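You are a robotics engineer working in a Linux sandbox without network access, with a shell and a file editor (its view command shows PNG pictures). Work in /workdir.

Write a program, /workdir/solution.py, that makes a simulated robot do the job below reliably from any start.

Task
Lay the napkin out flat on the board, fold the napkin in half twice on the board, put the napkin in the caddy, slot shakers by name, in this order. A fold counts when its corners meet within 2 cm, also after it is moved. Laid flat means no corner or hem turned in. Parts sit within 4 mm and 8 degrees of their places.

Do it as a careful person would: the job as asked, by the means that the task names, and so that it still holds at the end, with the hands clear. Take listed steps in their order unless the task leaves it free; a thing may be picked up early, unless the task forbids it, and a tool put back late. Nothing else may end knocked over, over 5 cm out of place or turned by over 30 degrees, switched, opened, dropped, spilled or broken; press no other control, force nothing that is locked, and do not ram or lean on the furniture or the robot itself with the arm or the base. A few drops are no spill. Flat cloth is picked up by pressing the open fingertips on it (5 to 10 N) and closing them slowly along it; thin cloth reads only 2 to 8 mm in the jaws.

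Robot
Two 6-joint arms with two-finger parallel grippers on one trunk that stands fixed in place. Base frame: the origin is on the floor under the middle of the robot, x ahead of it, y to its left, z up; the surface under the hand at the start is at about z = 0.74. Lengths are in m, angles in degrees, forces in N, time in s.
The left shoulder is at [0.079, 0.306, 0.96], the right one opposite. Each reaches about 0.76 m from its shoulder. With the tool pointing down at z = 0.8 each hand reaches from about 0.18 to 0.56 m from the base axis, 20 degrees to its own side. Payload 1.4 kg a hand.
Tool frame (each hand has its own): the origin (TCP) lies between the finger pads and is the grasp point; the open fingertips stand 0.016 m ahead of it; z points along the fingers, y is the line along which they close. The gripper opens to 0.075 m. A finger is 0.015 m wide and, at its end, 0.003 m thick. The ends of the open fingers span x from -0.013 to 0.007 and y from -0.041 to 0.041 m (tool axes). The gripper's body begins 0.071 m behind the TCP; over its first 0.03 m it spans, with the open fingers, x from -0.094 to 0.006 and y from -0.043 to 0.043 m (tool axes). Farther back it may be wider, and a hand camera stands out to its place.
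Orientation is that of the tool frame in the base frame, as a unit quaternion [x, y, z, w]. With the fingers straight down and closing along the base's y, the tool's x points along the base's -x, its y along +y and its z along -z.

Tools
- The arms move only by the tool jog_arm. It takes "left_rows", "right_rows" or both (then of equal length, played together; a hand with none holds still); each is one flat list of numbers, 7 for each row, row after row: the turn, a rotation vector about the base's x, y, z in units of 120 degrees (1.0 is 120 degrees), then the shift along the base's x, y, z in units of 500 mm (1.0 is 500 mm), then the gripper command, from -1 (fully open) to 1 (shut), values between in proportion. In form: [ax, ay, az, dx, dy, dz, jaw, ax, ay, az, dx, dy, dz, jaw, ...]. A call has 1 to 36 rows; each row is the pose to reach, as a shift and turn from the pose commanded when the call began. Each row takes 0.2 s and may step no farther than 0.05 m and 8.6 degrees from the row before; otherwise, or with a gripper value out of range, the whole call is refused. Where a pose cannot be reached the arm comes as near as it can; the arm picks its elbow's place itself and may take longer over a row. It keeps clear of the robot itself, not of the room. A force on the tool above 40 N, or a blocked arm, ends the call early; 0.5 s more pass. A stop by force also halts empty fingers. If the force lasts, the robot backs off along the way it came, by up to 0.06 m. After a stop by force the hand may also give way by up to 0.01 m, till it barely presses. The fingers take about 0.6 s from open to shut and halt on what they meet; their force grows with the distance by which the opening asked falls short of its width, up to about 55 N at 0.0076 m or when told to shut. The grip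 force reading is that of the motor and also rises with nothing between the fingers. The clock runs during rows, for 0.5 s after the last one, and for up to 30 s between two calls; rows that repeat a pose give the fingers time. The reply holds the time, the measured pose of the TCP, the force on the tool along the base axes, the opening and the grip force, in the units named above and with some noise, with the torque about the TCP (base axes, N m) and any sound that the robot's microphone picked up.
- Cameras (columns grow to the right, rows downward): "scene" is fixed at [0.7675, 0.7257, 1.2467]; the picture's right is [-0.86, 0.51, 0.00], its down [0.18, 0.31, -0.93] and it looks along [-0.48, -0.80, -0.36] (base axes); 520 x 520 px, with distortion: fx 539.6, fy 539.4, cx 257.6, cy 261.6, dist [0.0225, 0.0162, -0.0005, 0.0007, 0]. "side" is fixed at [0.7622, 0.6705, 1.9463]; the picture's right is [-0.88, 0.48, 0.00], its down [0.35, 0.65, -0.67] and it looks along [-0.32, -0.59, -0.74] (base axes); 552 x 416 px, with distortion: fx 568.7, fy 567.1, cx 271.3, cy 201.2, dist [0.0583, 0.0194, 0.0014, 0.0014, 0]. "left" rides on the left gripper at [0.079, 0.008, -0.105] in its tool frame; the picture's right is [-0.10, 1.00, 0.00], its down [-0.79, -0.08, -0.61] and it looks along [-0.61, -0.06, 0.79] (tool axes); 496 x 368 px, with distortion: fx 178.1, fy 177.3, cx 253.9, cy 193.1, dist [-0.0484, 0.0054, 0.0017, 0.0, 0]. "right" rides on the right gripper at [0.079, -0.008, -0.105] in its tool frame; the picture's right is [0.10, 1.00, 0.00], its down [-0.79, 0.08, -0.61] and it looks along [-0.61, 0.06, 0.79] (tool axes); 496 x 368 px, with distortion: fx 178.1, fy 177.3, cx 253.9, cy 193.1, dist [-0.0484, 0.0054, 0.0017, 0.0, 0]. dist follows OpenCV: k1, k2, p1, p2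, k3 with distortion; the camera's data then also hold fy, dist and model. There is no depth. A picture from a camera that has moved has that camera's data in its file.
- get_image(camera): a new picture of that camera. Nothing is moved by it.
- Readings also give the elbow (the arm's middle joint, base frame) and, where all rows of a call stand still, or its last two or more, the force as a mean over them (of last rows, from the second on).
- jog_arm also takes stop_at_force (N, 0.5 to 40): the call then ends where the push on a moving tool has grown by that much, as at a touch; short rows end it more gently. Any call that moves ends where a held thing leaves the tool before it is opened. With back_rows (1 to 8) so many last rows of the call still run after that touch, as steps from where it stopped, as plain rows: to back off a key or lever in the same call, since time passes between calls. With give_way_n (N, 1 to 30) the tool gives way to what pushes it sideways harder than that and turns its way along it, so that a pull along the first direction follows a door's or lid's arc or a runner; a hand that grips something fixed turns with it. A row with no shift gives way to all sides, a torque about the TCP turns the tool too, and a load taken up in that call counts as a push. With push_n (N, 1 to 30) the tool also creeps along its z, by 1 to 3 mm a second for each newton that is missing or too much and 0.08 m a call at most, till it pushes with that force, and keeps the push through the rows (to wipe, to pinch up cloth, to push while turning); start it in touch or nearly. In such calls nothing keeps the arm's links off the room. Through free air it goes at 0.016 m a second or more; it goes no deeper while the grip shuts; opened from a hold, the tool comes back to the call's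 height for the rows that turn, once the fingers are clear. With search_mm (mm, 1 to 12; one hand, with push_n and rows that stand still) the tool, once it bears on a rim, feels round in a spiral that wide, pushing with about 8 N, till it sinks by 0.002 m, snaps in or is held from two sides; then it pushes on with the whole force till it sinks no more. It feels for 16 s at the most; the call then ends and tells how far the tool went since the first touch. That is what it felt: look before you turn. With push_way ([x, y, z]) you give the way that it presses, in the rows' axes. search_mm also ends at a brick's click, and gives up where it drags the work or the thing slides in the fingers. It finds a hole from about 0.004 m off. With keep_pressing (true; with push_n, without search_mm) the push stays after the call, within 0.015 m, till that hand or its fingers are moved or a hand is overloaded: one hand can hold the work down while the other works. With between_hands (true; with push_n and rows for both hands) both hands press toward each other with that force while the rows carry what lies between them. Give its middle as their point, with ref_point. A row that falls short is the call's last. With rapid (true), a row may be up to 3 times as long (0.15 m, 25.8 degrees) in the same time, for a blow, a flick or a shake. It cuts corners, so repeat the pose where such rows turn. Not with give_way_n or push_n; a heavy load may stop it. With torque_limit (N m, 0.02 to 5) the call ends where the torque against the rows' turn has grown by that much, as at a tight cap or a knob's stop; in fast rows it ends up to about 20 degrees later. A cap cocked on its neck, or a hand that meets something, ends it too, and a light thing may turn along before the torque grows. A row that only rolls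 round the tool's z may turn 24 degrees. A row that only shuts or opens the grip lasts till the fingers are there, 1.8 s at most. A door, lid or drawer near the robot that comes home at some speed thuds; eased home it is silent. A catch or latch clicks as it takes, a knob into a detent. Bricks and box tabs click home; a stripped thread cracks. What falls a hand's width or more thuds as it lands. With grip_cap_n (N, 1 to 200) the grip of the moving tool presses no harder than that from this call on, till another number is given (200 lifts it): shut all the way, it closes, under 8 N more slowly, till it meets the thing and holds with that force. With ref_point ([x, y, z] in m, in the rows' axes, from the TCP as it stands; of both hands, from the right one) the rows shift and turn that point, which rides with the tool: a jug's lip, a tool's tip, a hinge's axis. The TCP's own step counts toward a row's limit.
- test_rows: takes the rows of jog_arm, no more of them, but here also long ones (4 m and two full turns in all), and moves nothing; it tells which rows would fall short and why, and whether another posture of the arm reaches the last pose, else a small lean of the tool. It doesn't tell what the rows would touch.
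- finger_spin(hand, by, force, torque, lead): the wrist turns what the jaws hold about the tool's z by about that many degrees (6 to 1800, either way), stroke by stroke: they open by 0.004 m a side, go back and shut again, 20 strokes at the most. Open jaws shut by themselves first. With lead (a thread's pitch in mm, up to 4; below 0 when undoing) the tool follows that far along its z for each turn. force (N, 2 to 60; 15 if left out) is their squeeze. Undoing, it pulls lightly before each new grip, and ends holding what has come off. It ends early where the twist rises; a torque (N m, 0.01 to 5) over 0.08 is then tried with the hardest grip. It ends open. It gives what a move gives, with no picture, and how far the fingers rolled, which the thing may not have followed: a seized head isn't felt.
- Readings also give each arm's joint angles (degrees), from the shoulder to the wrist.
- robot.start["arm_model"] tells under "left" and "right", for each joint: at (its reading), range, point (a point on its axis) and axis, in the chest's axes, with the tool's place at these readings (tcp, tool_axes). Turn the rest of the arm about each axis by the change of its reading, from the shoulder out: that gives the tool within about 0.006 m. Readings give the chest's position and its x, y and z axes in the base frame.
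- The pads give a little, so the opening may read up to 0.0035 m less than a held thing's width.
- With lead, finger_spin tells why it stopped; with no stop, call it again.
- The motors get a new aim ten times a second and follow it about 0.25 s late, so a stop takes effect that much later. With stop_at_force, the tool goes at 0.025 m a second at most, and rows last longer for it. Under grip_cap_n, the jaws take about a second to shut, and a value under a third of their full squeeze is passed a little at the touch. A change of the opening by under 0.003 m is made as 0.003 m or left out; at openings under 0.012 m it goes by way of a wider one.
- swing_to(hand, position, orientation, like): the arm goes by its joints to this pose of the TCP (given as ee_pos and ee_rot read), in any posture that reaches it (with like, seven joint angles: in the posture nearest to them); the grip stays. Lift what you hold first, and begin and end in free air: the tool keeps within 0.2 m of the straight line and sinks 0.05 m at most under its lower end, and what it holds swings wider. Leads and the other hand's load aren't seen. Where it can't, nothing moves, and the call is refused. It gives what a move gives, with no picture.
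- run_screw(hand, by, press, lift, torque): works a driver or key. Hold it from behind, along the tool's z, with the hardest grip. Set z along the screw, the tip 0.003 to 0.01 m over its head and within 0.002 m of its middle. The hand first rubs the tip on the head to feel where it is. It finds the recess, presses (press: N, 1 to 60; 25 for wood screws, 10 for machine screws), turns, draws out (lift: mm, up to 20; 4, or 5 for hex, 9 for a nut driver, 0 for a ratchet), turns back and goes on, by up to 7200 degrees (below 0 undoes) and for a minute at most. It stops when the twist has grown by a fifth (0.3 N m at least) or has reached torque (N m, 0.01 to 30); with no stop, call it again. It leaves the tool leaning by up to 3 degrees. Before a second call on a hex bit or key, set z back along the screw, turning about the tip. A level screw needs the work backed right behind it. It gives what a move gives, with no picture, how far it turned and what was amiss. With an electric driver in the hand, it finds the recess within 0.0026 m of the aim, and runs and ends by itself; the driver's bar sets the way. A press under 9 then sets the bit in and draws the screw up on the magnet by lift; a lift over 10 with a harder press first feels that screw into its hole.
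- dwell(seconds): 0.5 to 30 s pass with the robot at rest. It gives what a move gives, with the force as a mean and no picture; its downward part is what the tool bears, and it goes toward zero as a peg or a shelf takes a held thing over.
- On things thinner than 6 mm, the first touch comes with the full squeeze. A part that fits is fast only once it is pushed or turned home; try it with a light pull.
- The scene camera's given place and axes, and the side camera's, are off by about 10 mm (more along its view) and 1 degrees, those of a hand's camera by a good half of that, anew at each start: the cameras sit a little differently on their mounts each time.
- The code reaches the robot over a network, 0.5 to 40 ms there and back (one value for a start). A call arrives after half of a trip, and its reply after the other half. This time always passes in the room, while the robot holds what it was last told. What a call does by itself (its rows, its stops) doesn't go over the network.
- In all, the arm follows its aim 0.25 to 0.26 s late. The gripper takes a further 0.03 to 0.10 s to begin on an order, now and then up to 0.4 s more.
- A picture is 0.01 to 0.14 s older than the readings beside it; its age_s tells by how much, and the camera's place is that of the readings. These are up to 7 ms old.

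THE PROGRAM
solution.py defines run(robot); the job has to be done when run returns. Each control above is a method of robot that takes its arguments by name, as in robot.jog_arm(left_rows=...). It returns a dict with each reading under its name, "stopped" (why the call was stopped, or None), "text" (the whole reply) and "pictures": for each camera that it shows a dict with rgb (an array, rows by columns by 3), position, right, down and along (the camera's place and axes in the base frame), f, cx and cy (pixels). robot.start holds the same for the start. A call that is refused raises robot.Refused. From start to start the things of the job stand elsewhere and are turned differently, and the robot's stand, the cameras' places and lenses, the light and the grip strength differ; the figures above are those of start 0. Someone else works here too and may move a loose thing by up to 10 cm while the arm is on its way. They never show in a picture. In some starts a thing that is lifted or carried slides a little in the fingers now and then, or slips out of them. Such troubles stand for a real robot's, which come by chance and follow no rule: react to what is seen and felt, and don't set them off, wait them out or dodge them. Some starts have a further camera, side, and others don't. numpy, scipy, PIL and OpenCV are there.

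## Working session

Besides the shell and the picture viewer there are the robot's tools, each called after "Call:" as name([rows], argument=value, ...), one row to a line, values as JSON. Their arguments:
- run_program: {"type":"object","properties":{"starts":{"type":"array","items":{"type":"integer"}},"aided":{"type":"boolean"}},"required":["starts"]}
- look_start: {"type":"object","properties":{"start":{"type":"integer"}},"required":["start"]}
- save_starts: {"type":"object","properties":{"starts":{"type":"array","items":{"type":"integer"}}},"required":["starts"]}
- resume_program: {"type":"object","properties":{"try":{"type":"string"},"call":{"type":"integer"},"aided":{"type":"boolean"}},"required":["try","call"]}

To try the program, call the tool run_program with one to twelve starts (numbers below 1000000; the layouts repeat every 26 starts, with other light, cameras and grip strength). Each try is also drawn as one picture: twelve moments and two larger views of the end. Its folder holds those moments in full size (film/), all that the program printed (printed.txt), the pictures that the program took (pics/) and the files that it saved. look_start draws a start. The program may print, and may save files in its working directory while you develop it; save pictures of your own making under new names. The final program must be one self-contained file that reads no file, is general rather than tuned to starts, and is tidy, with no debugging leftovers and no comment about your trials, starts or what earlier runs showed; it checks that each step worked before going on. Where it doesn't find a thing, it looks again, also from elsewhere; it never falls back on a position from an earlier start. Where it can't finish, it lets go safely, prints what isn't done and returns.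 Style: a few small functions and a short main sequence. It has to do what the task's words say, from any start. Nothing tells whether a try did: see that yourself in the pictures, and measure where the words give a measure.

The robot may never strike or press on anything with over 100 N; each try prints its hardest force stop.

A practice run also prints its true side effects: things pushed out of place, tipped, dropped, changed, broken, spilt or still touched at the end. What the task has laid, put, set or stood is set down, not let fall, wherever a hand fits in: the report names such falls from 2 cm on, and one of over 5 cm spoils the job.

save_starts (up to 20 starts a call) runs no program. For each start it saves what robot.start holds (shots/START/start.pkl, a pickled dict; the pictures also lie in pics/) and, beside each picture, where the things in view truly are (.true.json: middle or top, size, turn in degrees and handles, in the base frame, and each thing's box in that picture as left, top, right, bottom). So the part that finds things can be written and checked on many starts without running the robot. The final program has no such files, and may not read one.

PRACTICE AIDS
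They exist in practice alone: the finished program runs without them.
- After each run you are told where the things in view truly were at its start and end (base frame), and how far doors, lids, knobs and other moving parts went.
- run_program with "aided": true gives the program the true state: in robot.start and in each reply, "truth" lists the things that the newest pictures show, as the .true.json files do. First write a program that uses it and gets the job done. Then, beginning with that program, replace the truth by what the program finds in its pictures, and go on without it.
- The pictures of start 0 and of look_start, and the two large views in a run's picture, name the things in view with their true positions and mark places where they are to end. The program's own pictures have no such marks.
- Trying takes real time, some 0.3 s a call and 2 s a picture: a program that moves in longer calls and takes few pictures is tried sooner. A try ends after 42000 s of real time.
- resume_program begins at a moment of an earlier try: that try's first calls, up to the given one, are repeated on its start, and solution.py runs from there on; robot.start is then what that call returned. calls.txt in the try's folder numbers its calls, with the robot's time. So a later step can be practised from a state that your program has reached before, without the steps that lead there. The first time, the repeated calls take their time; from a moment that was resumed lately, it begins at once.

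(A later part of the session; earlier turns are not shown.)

```bash
cd /workdir; python3 tmp/st2.py 123 placed,smoothed,straight,strip,heldA,low,downA,pinned,square,again | cut -c1-150
```

```text
== 3302 L0 side -1 V
    133s placed    C2-C1   35 -26 19 | C3-C0   18   9 16 | C1  -84 145  1 C0 -111-171  1 | tips   28 -26 12   23  12 13
    135s pinned    C2-C1   32 -26  3 | C3-C0   18   9 16 | C1  -82 145  1 C0 -112-171  1 | tips   25 -27 -5   24  12 13
    138s smoothed  C2-C1   24 -15 11 | C3-C0   19   9 16 | C1  -76 140  0 C0 -113-171  1 | tips   14 -17 -5   25  12 13
    139s straight  C2-C1   26 -14 12 | C3-C0   21   4 12 | C1  -76 140  0 C0 -131-170  1 | tips   14 -17 -5   27   6  9
    150s strip     C2-C1   13 -12  4 | C3-C0   20   2  1 | C1  -80 145  1 C0 -131-169  1 
    166s heldA       20   4  1 |   70 283  9 |   67 282 12 | sp 291 xy 291 base -131-164  1 tip  67 282  9
    206s low         18   5  1 |   11  17 19 |    9  17 22 | sp 29 xy 20 base  -98 -26  1 tip  12  16 20
    213s downA       18   3  1 |   11  22 13 |   11  23 16 | sp 30 xy 25 base  -97 -27  1 tip  10  22 12
    215s pinned      18   3  0 |   10  23  5 |    9  24  7 | sp 26 xy 25 base  -96 -28  1 tip   9  23  3
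    218s smoothed    18   1  1 |   -3  13  4 |    4  13  4 | sp 24 xy 24 base  -93 -19  1 tip   2   3  4
    226s square      18   2  1 |   -8  12  5 |   -4  14  9 | sp 28 xy 27 base  -93 -21  1 
== 3303 L1 side -1 V
     ! [125 186s] pick False [('l', 't9', [-3, -2], 0.0), ('r', 't0', [-1, 0], 0.0017)]
    270s placed    C2-C1   25 -31 13 | C3-C0    7  14 25 | C1 -116 163  1 C0 -139-153  1 | tips   30 -27 12    9  17 11
    272s pinned    C2-C1   27 -33  1 | C3-C0    8  14 25 | C1 -116 163  1 C0 -140-153  1 | tips   33 -28  0   10  17 11
    275s smoothed  C2-C1   23 -30  0 | C3-C0   10  14 26 | C1 -107 157  1 C0 -143-155  1 | tips   18 -15  0   12  17 12
    277s straight  C2-C1   23 -30  0 | C3-C0    9  13 25 | C1 -107 157  1 C0 -150-157  1 | tips   18 -15  0   13  15 11
    287s strip     C2-C1    7 -19  1 | C3-C0    7   8 10 | C1 -106 158  1 C0 -150-157  1 
    303s heldA        4  13  9 |   64 277  1 |   57 285  0 | sp 290 xy 290 base -156-138  1 tip  64 275  4
     ! [241 331s] no room at 32
    344s low          1  11  6 |   19  14 17 |   23  27 19 | sp 40 xy 35 base -148 -80  1 tip  16  11 21
    351s downA        1  12  6 |   20  16  9 |   23  29  4 | sp 37 xy 37 base -151 -76  1 tip  18  12 14
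    353s pinned       1  12  6 |   20  16  5 |   25  29  3 | sp 38 xy 38 base -151 -76  0 tip  19  12  9
    355s smoothed     1  12  6 |   17  19 15 |   29  32  2 | sp 43 xy 43 base -147 -73  0 tip   7   4  6
    364s square       0  11  4 |    6  12 17 |   23  28 12 | sp 38 xy 36 base -148 -73  1 
== 3304 L2 side 1 V
     ! [124 183s] pick False [('l', 't9', [-5, 0], 0.0018), ('r', 't0', [-4, 4], 0.0081)]
    249s placed    C2-C1   24 -27 14 | C3-C0   17  14 30 | C1 -106 173  1 C0 -122-143  1 | tips   20 -24 12   16  13 11
    251s pinned    C2-C1   25 -28  5 | C3-C0   17  14 30 | C1 -106 173  1 C0 -122-143  1 | tips   22 -25  2   16  12 11
    254s smoothed  C2-C1   14 -32  0 | C3-C0   22  14 31 | C1  -97 167  1 C0 -129-145  1 | tips    8 -12  2   21  12 11
    255s straight  C2-C1   14 -32  0 | C3-C0   19  12 29 | C1  -97 167  1 C0 -132-147  1 | tips    8 -11  2   20  11  9
    265s strip     C2-C1    8 -26  1 | C3-C0   14   2  6 | C1  -97 168  1 C0 -132-147  1 
    281s heldA        5 -27  1 |  -12-294  5 |  -10-296  4 | sp 296 xy 296 base  -98 162  1 tip  -8-295  8
    316s low         13 -21  1 |   31 -13 22 |   34 -11 21 | sp 41 xy 35 base -108  78  1 tip  28 -11 23
    328s downA       12  -9  0 |   19 -20 10 |   21 -17  8 | sp 29 xy 27 base -110  76  1 tip  18 -14 11
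    331s pinned      12 -10  0 |   19 -20  9 |   21 -17  7 | sp 29 xy 27 base -110  76  1 tip  19 -15  9
    333s smoothed     0 -10  1 |   13 -23 13 |   19 -13 17 | sp 29 xy 26 base -108  74  1 tip   8  -5  5
    342s square      -1 -10  0 |   -3   7  9 |   -8  11 13 | sp 25 xy 22 base -111  76  1 
== 3306 L4 side -1 V
    300s placed    C2-C1   35 -29 15 | C3-C0   20  13 13 | C1  -10 153  1 C0  -30-165  1 | tips   34 -27  9   22  17 12
    302s pinned    C2-C1   35 -29  7 | C3-C0   20  13 13 | C1  -10 153  1 C0  -30-165  1 | tips   35 -28  0   22  17 12
    305s smoothed  C2-C1   27 -30  0 | C3-C0   20  12 13 | C1   -5 147  1 C0  -31-164  1 | tips   21 -14  1   23  16 12
    307s straight  C2-C1   27 -31  0 | C3-C0   21   9 12 | C1   -4 148  1 C0  -50-165  1 | tips   20 -15  1   23  12 10
    318s strip     C2-C1   17 -25  0 | C3-C0   18   7  1 | C1   -5 153  1 C0  -49-164  1 
    330s heldA       13  12  1 |   58 286  4 |   60 288 17 | sp 294 xy 294 base  -49-158  1 tip  61 288  8
    364s low          8  12  1 |    8  25 13 |    8  18 26 | sp 32 xy 26 base  -30 -72  1 tip  11  20 19
    370s downA        8  11  1 |   12  27  7 |   17  26 21 | sp 37 xy 31 base  -37 -72  1 tip  15  23 13
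    373s pinned       9  11  1 |   14  26  1 |   19  25 14 | sp 34 xy 31 base  -40 -72  1 tip  18  23  5
    375s smoothed     8  11  1 |   13  26  1 |   13  19 13 | sp 29 xy 29 base  -36 -66  1 tip   9   6  6
    384s square       9  10  1 |    9  17  7 |    6  11 18 | sp 21 xy 19 base  -37 -66  1 
== 3307 L5 side 1 V
     ! TimeoutError: cap
     ! TimeoutError: cap
== 3308 L6 side -1 V
    202s placed    C2-C1   34 -23  1 | C3-C0   22  11 20 | C1 -140 133  1 C0 -175-183  1 | tips   25 -22  9   24  14 11
    205s pinned    C2-C1   34 -22  0 | C3-C0   22  11 20 | C1 -140 132  1 C0 -175-183  1 | tips   26 -21  8   24  14 11
    207s smoothed  C2-C1   35 -14  0 | C3-C0   25  12 20 | C1 -135 127  1 C0 -178-185  1 | tips   14  -8  8   27  15 11
    209s straight  C2-C1   30 -10 17 | C3-C0   17   8 20 | C1 -135 126  1 C0 -188-185  1 | tips   14  -8  8   19   9 11
    220s strip     C2-C1   12  -7  1 | C3-C0   17   6  1 | C1 -137 132  1 C0 -187-183  1 
    233s heldA       16   7  1 |   62 284 13 |   63 285  8 | sp 291 xy 291 base -187-176  1 tip  63 285  5
     ! [189 264s] STOPPED stopped in row 19 (left hand): the held thing left the tool; the commanded pose is now the measured one
     ! [189 264s] TROUBLE the napkin was lost while it was being folded
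    284s again     C2-C1  -11 -10  7 | C3-C0   16   8  2 | C1 -136 159 25 C0 -201 -45  0 
     ! <run_path>.Unfinished: the napkin is not folded twice
== 3311 L9 side 1 V
    136s placed    C2-C1   22 -20  7 | C3-C0   25  14 29 | C1 -101 143  1 C0 -122-175  1 | tips   20 -22 11   26  16 12
    138s pinned    C2-C1   24 -20  0 | C3-C0   25  14 29 | C1 -101 143  1 C0 -122-175  1 | tips   22 -22  3   26  16 12
    140s smoothed  C2-C1   15  -6  3 | C3-C0   27  12 29 | C1  -95 135  1 C0 -127-176  1 | tips   10  -6  4   29  14 12
    142s straight  C2-C1   13  -7  4 | C3-C0   23  11 28 | C1  -94 135  1 C0 -136-178  1 | tips    9  -6  4   25  13 12
    153s strip     C2-C1    6  -8  4 | C3-C0   23   3 11 | C1  -94 137  1 C0 -136-177  1 
     ! [115 162s] slid [0, 25, 0]
    167s again     C2-C1    6  -7  3 | C3-C0   22   4 11 | C1  -95 157  1 C0 -133-158  1 
    180s heldA        5  -8  3 |   -9-294 18 |  -14-289 14 | sp 294 xy 294 base  -97 150  1 tip -14-288  6
    214s low          7  -8  3 |   25  -2 34 |   23  -8 29 | sp 42 xy 25 base -106  64  1 tip  28 -11 21
    227s downA        6  -8  0 |   27 -10 27 |   22 -14 21 | sp 39 xy 28 base -109  59  1 tip  21 -14 12
    229s pinned       6  -8  0 |   27 -10 20 |   23 -14 15 | sp 35 xy 28 base -109  59  1 tip  22 -14  5
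    231s smoothed     6  -8  0 |   11  -2 21 |   16  -6 20 | sp 26 xy 17 base -104  53  1 tip  11  -2  5
    241s square       6  -7  1 |    5   4 17 |    9  -3 23 | sp 24 xy 11 base -105  53  1 
== 3314 L12 side -1 V
    124s placed    C2-C1   31 -24 13 | C3-C0   22   8 25 | C1 -118 140  1 C0 -183-167  1 | tips   29 -25 10   29  12 13
    126s pinned    C2-C1   30 -28  6 | C3-C0   23   7 25 | C1 -117 140  1 C0 -184-166  1 | tips   29 -27  2   29  11 12
    129s smoothed  C2-C1   19 -31 12 | C3-C0   28   0 25 | C1 -124 154  1 C0 -190-160  1 | tips   36 -40  6   35   4 12
    130s straight  C2-C1   -1 -30  9 | C3-C0   30  -7 25 | C1 -124 154  1 C0 -191-160  1 | tips   36 -40  6   35  -2 12
    145s strip     C2-C1   -2 -31  1 | C3-C0   28  -9 14 | C1 -141 167  1 C0 -190-150  1 
    160s heldA       28  -8 11 |   49 282  7 |   65 285  7 | sp 295 xy 295 base -192-140  1 tip  66 285  6
    198s low         26  -9  2 |   18 -15 15 |   25  10 21 | sp 34 xy 27 base -164   3  1 tip  25  10 21
    205s downA       24 -10  0 |   13 -28 13 |   39 -17 14 | sp 44 xy 42 base -165   4  1 tip  36 -19 12
    208s pinned      24 -10  0 |   11 -28 12 |   40 -18  7 | sp 44 xy 43 base -165   5  1 tip  38 -20  6
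    210s smoothed    25  -9 -1 |    7 -30  2 |   37 -18 12 | sp 42 xy 41 base -161   6  1 tip  25 -27  5
    219s square      24 -10  0 |   10 -31 11 |   28 -22 13 | sp 37 xy 35 base -162   7  1 
== 3315 L13 side -1 V
    192s placed    C2-C1   48 -31  0 | C3-C0   14  14 26 | C1  -87 147  1 C0 -128-169  1 | tips   23 -25 14   16  17 11
    194s pinned    C2-C1   48 -31  0 | C3-C0   14  14 26 | C1  -87 147  1 C0 -128-169  1 | tips   23 -25 13   16  17 11
    196s smoothed  C2-C1   45 -27  0 | C3-C0   16   8 26 | C1 -100 156  1 C0 -130-163  1 | tips   33 -34 17   18  11 11
    198s straight  C2-C1   45 -27  0 | C3-C0   12   4 26 | C1 -100 156  1 C0 -139-160  1 | tips   33 -34 17   15   7 11
    209s strip     C2-C1   35 -23  0 | C3-C0   14   1 12 | C1 -115 173  1 C0 -139-145  1 
    224s heldA       14   1 12 |   55 292  1 |   43 287  8 | sp 297 xy 297 base -141-137  1 tip  43 287  6
     ! [189 250s] pick False [('l', 't30', [10, -8], 0.0)]
     ! [209 274s] pick False [('l', 't33', [6, -4], 0.0)]
     ! [230 299s] pick False [('l', 't33', [10, -7], 0.0)]
    313s again     C2-C1   31 -13 -3 | C3-C0   15   2 13 | C1  -94 163  4 C0 -141-130  1 
    328s heldA       13   3 12 |   72 270  6 |   68 267 16 | sp 279 xy 279 base -140-128  1 tip  66 265 10
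     ! [276 356s] pick False [('l', 't33', [10, -8], 0.0)]
     ! [297 381s] pick False [('l', 't36', [8, -2], 0.0)]
     ! TimeoutError: cap
     ! TimeoutError: cap
== 3316 L14 side 1 V
     ! TimeoutError: cap
== 3317 L15 side -1 V
    200s placed    C2-C1   32 -19  8 | C3-C0   21  11 25 | C1 -142 133  1 C0 -171-185  1 | tips   27 -22 12   25  15 11
    202s pinned    C2-C1   32 -20  0 | C3-C0   22  11 25 | C1 -141 133  1 C0 -172-185  1 | tips   28 -23  3   26  15 12
    204s smoothed  C2-C1   20  -6  5 | C3-C0   23  12 25 | C1 -133 126  1 C0 -174-186  1 | tips   14  -8  3   27  16 12
    206s straight  C2-C1   19  -7  4 | C3-C0   26   8 24 | C1 -133 127  1 C0 -179-187  1 | tips   14  -9  3   31  12 10
    216s strip     C2-C1   15  -8  5 | C3-C0   21   4  1 | C1 -135 128  1 C0 -179-187  1 
    236s heldA       21   5  1 |   71 284 15 |   66 287 -1 | sp 294 xy 294 base -185-169  1 tip  67 281  4
    269s low         20  10  1 |   16  14 29 |   22  28 15 | sp 38 xy 35 base -162-139  1 tip  14  21 21
    277s downA       19   8  0 |   19  17 19 |   16  26  2 | sp 31 xy 30 base -164-138  1 tip  10  20 12
    279s pinned      19   9  0 |   19  18 14 |   18  27  2 | sp 32 xy 32 base -164-139  1 tip  11  22  6
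    281s smoothed    20   8  0 |    6   1 12 |   21  28  1 | sp 35 xy 35 base -161-133  1 tip   2   6  5
    290s square      18   7  0 |   -3  -6  2 |   14  21 14 | sp 34 xy 31 base -161-133  1 
== 3321 L19 side 1 V
     ! [125 182s] pick False [('l', 't9', [-5, 5], 0.0), ('r', 't0', [-7, 5], 0.002)]
    265s placed    C2-C1   24 -26  9 | C3-C0   11   8 14 | C1  -97 176  1 C0 -109-138  1 | tips   24 -24 10   15  12 12
    268s pinned    C2-C1   25 -26  2 | C3-C0   11   8 14 | C1  -97 175  1 C0 -109-138  1 | tips   25 -24  2   15  12 12
    270s smoothed  C2-C1   18 -28  0 | C3-C0   12   9 14 | C1  -90 169  1 C0 -112-142  1 | tips   11 -10  3   16  14 12
    272s straight  C2-C1   18 -28  0 | C3-C0   31   9 13 | C1  -90 169  1 C0 -112-143  1 | tips   11 -10  3   36  13 10
    283s strip     C2-C1   13 -23  1 | C3-C0   22   4  1 | C1  -91 169  1 C0 -112-143  1 
    298s heldA       11 -26  1 |   10-305  1 |    1-295  0 | sp 305 xy 305 base  -93 165  1 tip   1-293  5
     ! [213 300s] peek False False 18 [[-42, -31, -43], [10, -12, -3]] 0.0018
    312s again     C2-C1   11 -26  1 | C3-C0   23  -1 -2 | C1  -93 164  1 C0 -108-141  4 
    328s heldA       10 -25  1 |   19-293  1 |   15-288  2 | sp 293 xy 293 base  -95 158  1 tip  10-281  5
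    363s low         12 -27  1 |   38   4 18 |   34   0 17 | sp 43 xy 40 base -111  94  1 tip  27  -7 17
    370s downA       10 -28  1 |   46  -2 27 |   43  -6 27 | sp 53 xy 46 base -106 102  1 tip  35 -15 27
    370s pinned      10 -28  1 |   46  -2 27 |   43  -6 27 | sp 53 xy 46 base -106 102  1 tip  35 -16 27
    373s smoothed    10 -28  1 |   37  26  5 |   30   6 15 | sp 60 xy 60 base -106 102  1 tip   2 -24 13
    382s square      11 -28  1 |   37  26  5 |   30   7 15 | sp 60 xy 59 base -106 102  1 
```

```bash
cd /workdir; for s in 3307 3316 3306 3303; do echo == $s; grep -h "@draw\|@unro\|@start\|@push\|unroll\|STOP\|pick \|astray" runs/123_start$s*/log.txt | sed 's/, /,/g' | cut -c1-130 | head -34; done; python3 tmp/hemerr.py 123; grep -h "astray\|moved\|slack1" runs/123_*/log.txt | cut -d' ' -f3- | tr '\n' ' '
```

```text
== 3307
[17 30s] @start z[13  1  1  1] open 0.43 err [3 6 3 6] A0.40 [256 134 250 189] a[ 86 143  63  85]
[28 46s] @draw_c z[4 1 1 1] open 0.69 err [ 3 24 19  2] A0.67 [282 160 281 317] a[ 87 112  94  80]
[41 62s] @draw_c z[4 1 1 1] open 0.80 err [ 3 27 22  1] A0.78 [299 252 270 301] a[ 85  97 120  80]
[54 79s] @draw_c z[4 1 1 1] open 0.94 err [ 3 26  2  1] A0.92 [302 284 311 311] a[ 86 109  96  82]
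[68 96s] @draw_c z[3 1 1 1] open 0.95 err [ 3 25  3  1] A0.93 [310 283 306 318] a[ 89 107  96  83]
[68 96s] unroll 1 0 [8,35,11,0] [246,535,762]
[84 116s] @unroll z[  3   1 -21  -7] open 0.89 err [ 3  9 22  2] A0.84 [305 232 286 315] a[ 87 120 117  83]
[98 135s] @draw_c z[  3   1 -21  -6] open 0.94 err [ 3  9 23  2] A0.89 [306 256 291 314] a[ 88 123 137  81]
[111 151s] @draw_c z[1 1 1 1] open 0.96 err [3 3 3 2] A0.94 [310 298 314 317] a[89 92 98 77]
[122 166s] @draw_c z[2 1 1 1] open 0.93 err [3 3 2 1] A0.90 [315 272 314 318] a[88 91 97 77]
[122 166s] unroll 1 0 [2,45,4,0] [242,535,762]
[136 185s] @unroll z[1 1 1 1] open 0.85 err [4 5 3 2] A0.83 [310 209 310 316] a[88 94 98 78]
[150 203s] @draw_c z[ 1  1 -2  1] open 0.99 err [2 5 2 2] A0.96 [312 315 310 313] a[88 92 95 78]
[162 219s] @draw_c z[1 1 1 1] open 0.99 err [2 3 3 1] A0.97 [316 313 311 313] a[89 92 97 78]
[176 236s] @push_a z[  1 -21   1   1] open 0.98 err [29  4  3  9] A0.92 [279 307 303 314] a[94 95 96 78]
[190 251s] @push_a z[  0 -21   1   1] open 0.97 err [23  4  3 13] A0.89 [283 307 306 297] a[101  94  96  81]
[203 270s] pick True [('l','t9',[-5,-2],0.0013),('r','t21',[1,8],0.0019)]
[220 296s] @draw_c z[2 1 9 4] open 0.99 err [2 1 4 2] A0.96 [313 310 308 318] a[ 89 100  80  84]
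[232 312s] @push_a z[-21 -21   9   3] open 0.96 err [27  1  4 31] A0.85 [276 309 281 295] a[ 91 102  81 102]
[248 333s] pick True [('l','t9',[-5,1],0.0017),('r','t21',[-3,6],0.0019)]
== 3316
[17 28s] @start z[14  1  1  1] open 0.44 err [ 2 20 11  6] A0.42 [255 156 261 190] a[82 96 70 84]
[29 44s] @draw_c z[8 1 1 1] open 0.71 err [ 3 20 20  4] A0.69 [275 162 301 316] a[ 83 101  88  78]
[40 60s] @draw_c z[9 1 1 1] open 0.83 err [ 3 25 24  4] A0.81 [288 253 305 305] a[83 91 98 78]
[51 74s] @draw_c z[6 1 1 1] open 0.91 err [ 3 24 24  1] A0.90 [307 260 310 312] a[ 82  95 105  80]
[65 91s] @draw_c z[7 1 1 1] open 0.94 err [ 2 25 25  2] A0.92 [313 258 311 318] a[ 88  99 123  79]
[65 91s] unroll 2 1 [5,60,6,0] [303,5,762]
[76 105s] @unroll z[8 1 1 1] open 0.79 err [ 2 26 24  2] A0.77 [311 169 311 317] a[ 89 102 110  78]
[87 120s] @draw_c z[5 1 1 1] open 0.96 err [ 2 24 25  1] A0.93 [313 261 312 315] a[ 87  99 125  80]
[100 137s] @draw_c z[6 1 1 1] open 0.94 err [ 3 24 26  1] A0.92 [304 261 315 314] a[ 90 100 125  81]
[114 154s] @draw_c z[3 1 1 1] open 0.95 err [ 2 21 25  0] A0.93 [309 264 313 312] a[ 87 106 126  83]
[127 170s] @draw_c z[3 1 1 1] open 0.96 err [ 2 24 25  0] A0.94 [313 262 312 317] a[ 88 103 127  84]
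[127 170s] unroll 2 1 [5,56,5,0] [301,5,762]
[140 186s] @unroll z[2 1 1 1] open 0.80 err [ 3 23 23  1] A0.78 [312 167 311 316] a[ 89 103 132  83]
[151 202s] @draw_c z[3 1 1 1] open 0.96 err [ 3 21 23  1] A0.94 [312 265 308 314] a[ 89 106 141  84]
[164 218s] @draw_c z[3 1 1 1] open 0.95 err [ 3 24 24  1] A0.93 [302 261 312 314] a[ 89 113 138  84]
[178 235s] @draw_c z[2 1 1 1] open 0.96 err [ 3 16 23  1] A0.94 [306 267 309 310] a[ 89 119 138  87]
[190 250s] @draw_c z[2 1 1 1] open 0.98 err [ 2 15 23  0] A0.95 [308 265 309 316] a[ 90 119 137  86]
[190 250s] unroll 2 1 [9,53,8,1] [305,5,762]
[202 265s] @unroll z[2 1 1 1] open 0.83 err [ 3 25 38  2] A0.81 [310 213 274 312] a[ 89 108 146  87]
[214 281s] @draw_c z[2 1 1 1] open 0.96 err [ 2 24 24  3] A0.95 [309 263 309 312] a[ 87 116 138  90]
[226 296s] @draw_c z[2 1 1 1] open 0.97 err [ 3 24 26  1] A0.95 [312 257 313 317] a[ 89 110 135  87]
[240 314s] @draw_c z[2 1 1 1] open 0.97 err [ 3 23 24  1] A0.95 [310 258 316 315] a[ 89 112 136  83]
[252 328s] @draw_c z[2 1 1 1] open 0.97 err [ 2 22 24  1] A0.94 [311 263 306 315] a[ 88 112 143  84]
[252 328s] unroll 2 1 [6,55,11,2] [297,4,762]
    napkin,unrolled[k] = see_napkin(rig),unrolled[k] + 1
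== 3306
[17 28s] @start z[11  1  1  1] open 0.46 err [ 4 20  8  5] A0.44 [262 146 251 191] a[ 81 149  71  82]
[29 45s] @draw_c z[9 1 1 1] open 0.66 err [ 4 22  3  2] A0.64 [266 288 307 182] a[82 92 96 82]
[42 62s] @draw_c z[1 1 1 1] open 0.78 err [ 4 22  3  2] A0.76 [247 282 299 300] a[82 98 98 82]
[55 79s] @draw_c z[1 1 1 1] open 0.91 err [ 4 24  3  2] A0.89 [302 282 299 314] a[89 98 97 84]
[67 94s] @draw_c z[1 1 1 1] open 0.95 err [ 4 23  3  2] A0.93 [306 289 313 308] a[ 89 105  95  83]
[67 94s] unroll 1 0 [11,28,5,9] [228,-22,762]
[82 114s] @unroll z[  1   1   1 -19] open 0.82 err [ 4  5 27  2] A0.77 [302 213 277 300] a[ 90  95 105  85]
[94 131s] @draw_c z[  1   1 -11   1] open 0.97 err [ 2 23  3  2] A0.90 [287 313 307 306] a[88 97 88 84]
[108 148s] @draw_c z[1 1 1 1] open 0.98 err [3 4 2 2] A0.95 [313 310 308 312] a[90 93 96 83]
[120 163s] @draw_c z[1 1 1 1] open 0.98 err [3 3 2 1] A0.96 [311 310 314 316] a[90 93 97 80]
[134 180s] @push_a z[-20 -21   1   1] open 0.96 err [24  4  3 27] A0.85 [285 306 277 301] a[103  93  95  82]
[152 204s] pick True [('l','t9',[0,-2],0.0013),('r','t0',[-2,4],0.0018)]
[169 228s] @draw_c z[2 1 1 1] open 0.98 err [ 2  4  4 11] A0.95 [313 303 302 316] a[ 89 100  88  94]
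[182 244s] @draw_c z[1 1 1 1] open 0.99 err [3 3 3 2] A0.96 [312 310 315 316] a[91 99 86 82]
[196 261s] @push_a z[-21 -21   1   1] open 0.95 err [29  4  3 30] A0.84 [277 302 285 295] a[ 94 100  88  95]
[211 282s] pick True [('l','t9',[-4,-1],0.0018),('r','t0',[-3,0],0.0016)]
[215 292s] astray [11,13,0]
[246 330s] pick True [('r','t3',[-3,3],0.0024)]
[262 351s] pick True [('l','t21',[3,0],0.0024)]
== 3303
[17 24s] @start z[14  1  2  1] open 0.43 err [ 4 23  7 10] A0.43 [255 158 254 191] a[ 84 102  73  77]
[30 46s] @draw_c z[13  1  1  1] open 0.63 err [ 3 25  3 10] A0.63 [279 280 286 178] a[ 83 100  97  78]
[45 69s] @draw_c z[1 1 1 1] open 0.78 err [ 4 27  3  2] A0.77 [268 274 270 306] a[ 85 103  98  80]
[59 86s] @draw_c z[1 1 1 1] open 0.91 err [ 5 27  1  0] A0.90 [284 288 312 308] a[ 86 114  91  83]
[71 106s] @draw_c z[1 1 1 1] open 0.95 err [ 2 26  2  1] A0.93 [306 287 311 318] a[ 89 108  92  83]
[71 106s] unroll 1 0 [11,31,6,0] [376,182,762]
[85 129s] @unroll z[ 1  1  1 -6] open 0.88 err [ 3  4 10  1] A0.86 [308 236 311 317] a[ 89  99 110  83]
[98 146s] @draw_c z[  1   1 -21   1] open 0.97 err [ 2 13  2  0] A0.94 [288 310 312 313] a[ 88 132  92  84]
[110 167s] @draw_c z[1 1 1 1] open 0.97 err [3 3 2 0] A0.95 [309 306 308 317] a[90 95 94 83]
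[125 186s] pick False [('l','t9',[-3,-2],0.0),('r','t0',[-1,0],0.0017)]
[145 213s] @draw_c z[1 1 1 1] open 0.97 err [3 3 2 0] A0.94 [305 303 312 313] a[ 92 109  85  83]
[157 231s] @draw_c z[1 1 1 1] open 0.98 err [3 3 2 0] A0.95 [310 305 312 313] a[ 92 102  84  83]
[175 253s] pick True [('l','t9',[-1,-5],0.0018),('r','t0',[-3,2],0.0017)]
[179 263s] astray [18,21,0]
[213 303s] pick True [('r','t18',[-6,5],0.0023)]
[239 331s] pick True [('l','t12',[1,6],0.0025)]
123 3302 seen-true L    1  -3 R    3  -1 | moved since L    3   0 R  -16  -2 | tip-seen L   30 -23 R    4  12 | yaw -1.1
123 3303 seen-true L    3  -1 R    2   1 | moved since L    1   0 R   -4  -2 | tip-seen L   28 -26 R    3  14 | yaw -3.5
123 3304 seen-true L    0  -1 R    3   0 | moved since L    0   0 R    0   0 | tip-seen L   20 -23 R   13  13 | yaw -2.4
123 3306 seen-true L    8  -1 R    1   3 | moved since L    3  -1 R  -17  -1 | tip-seen L   29 -27 R    4  14 | yaw -1.3
123 3308 seen-true L   -2   3 R    2   0 | moved since L   -1  -1 R  -15   0 | tip-seen L   26 -26 R    7  14 | yaw -3.0
123 3311 seen-true L    3  -2 R    2   1 | moved since L    1  -2 R  -12  -5 | tip-seen L   18 -22 R   12  11 | yaw -1.6
123 3314 seen-true L    2  -2 R    3   0 | moved since L    1  -4 R  -20  -1 | tip-seen L   28 -27 R    6  11 | yaw -8.0
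123 3315 seen-true L   -7   7 R    3   1 | moved since L   -1   0 R   -7   0 | tip-seen L   29 -33 R    5  16 | yaw -4.4
123 3317 seen-true L    1  -1 R    3   0 | moved since L    3  -1 R  -17  -2 | tip-seen L   28 -23 R    5  13 | yaw -1.4
123 3321 seen-true L    0  -2 R    2   1 | moved since L   -3   1 R    0   0 | tip-seen L   20 -22 R   13  11 | yaw -2.6
astray [8, 3, 0] slack1 11 moved [-17, 2, 0] astray [18, 21, 0] slack1 13 moved [-8, 0, 0] astray [31, 10, 0] slack1 9 moved [-6, -1, 0] astray [11, 13, 0] slack1 13 moved [-18, 1, 0] astray [-3, -1, 0] slack1 6 moved [-16, -3, 0] astray [12, -16, 0] slack1 8 moved [-17, -3, 0] astray [13, 5, 0] slack1 12 moved [-25, 10, 0] astray [19, 14, 0] slack1 10 moved [-11, 4, 0] astray [-4, -6, 0] slack1 8 moved [-20, -2, 0] astray [27, 14, 0] slack1 10 moved [17, 2, 0] 
```

```bash
cd /workdir; ls; ls parts; wc -l parts/*; cat build.sh; ls exp
```

```text
__pycache__
build.sh
dev
exp
last.sh
parts
parts_old111
parts_old115
parts_old117
parts_old119
parts_old120
parts_old121
parts_old122
pics
runs
shots
show.py
solution.py
start0
tmp
10_geometry.py
20_view.py
30_world.py
40_rig.py
50_napkin_sight.py
60_cloth.py
62_folds.py
70_shaker_sight.py
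80_shakers.py
90_main.py
  146 parts/10_geometry.py
  213 parts/20_view.py
   96 parts/30_world.py
  258 parts/40_rig.py
  136 parts/50_napkin_sight.py
  190 parts/60_cloth.py
  358 parts/62_folds.py
  202 parts/70_shaker_sight.py
  268 parts/80_shakers.py
   27 parts/90_main.py
 1894 total
#!/bin/bash
# usage: build.sh [experiment file]; without one, builds the plain program
cd /workdir
if [ -n "$1" ]; then cat parts/*.py dev/debug.py "$@" > solution.py; else cat parts/*.py > solution.py; fi
python3 -m py_compile solution.py && wc -l solution.py
base.py
cloth.py
common.py
e1.py
e10.py
e11.py
e12.py
e13.py
e14.py
e15.py
e16.py
e17.py
e18.py
e19.py
e2.py
e20.py
e21.py
e3.py
e4.py
e5.py
e6.py
e7.py
e8.py
e9.py
f1.py
f2.py
f3.py
f4.py
f5.py
f6.py
f7.py
g1.py
g2.py
g3.py
g4.py
g5.py
h1.py
p1.py
p10.py
p11.py
p12.py
p13.py
p14.py
p15.py
p16.py
p17.py
p18.py
p19.py
p2.py
p3.py
p4.py
p5.py
p6.py
p7.py
p8.py
p9.py
q1.py
q2.py
r1.py
r2.py
r3.py
r4.py
r5.py
r6.py
r7.py
r8.py
s1.py
wrap.py
```

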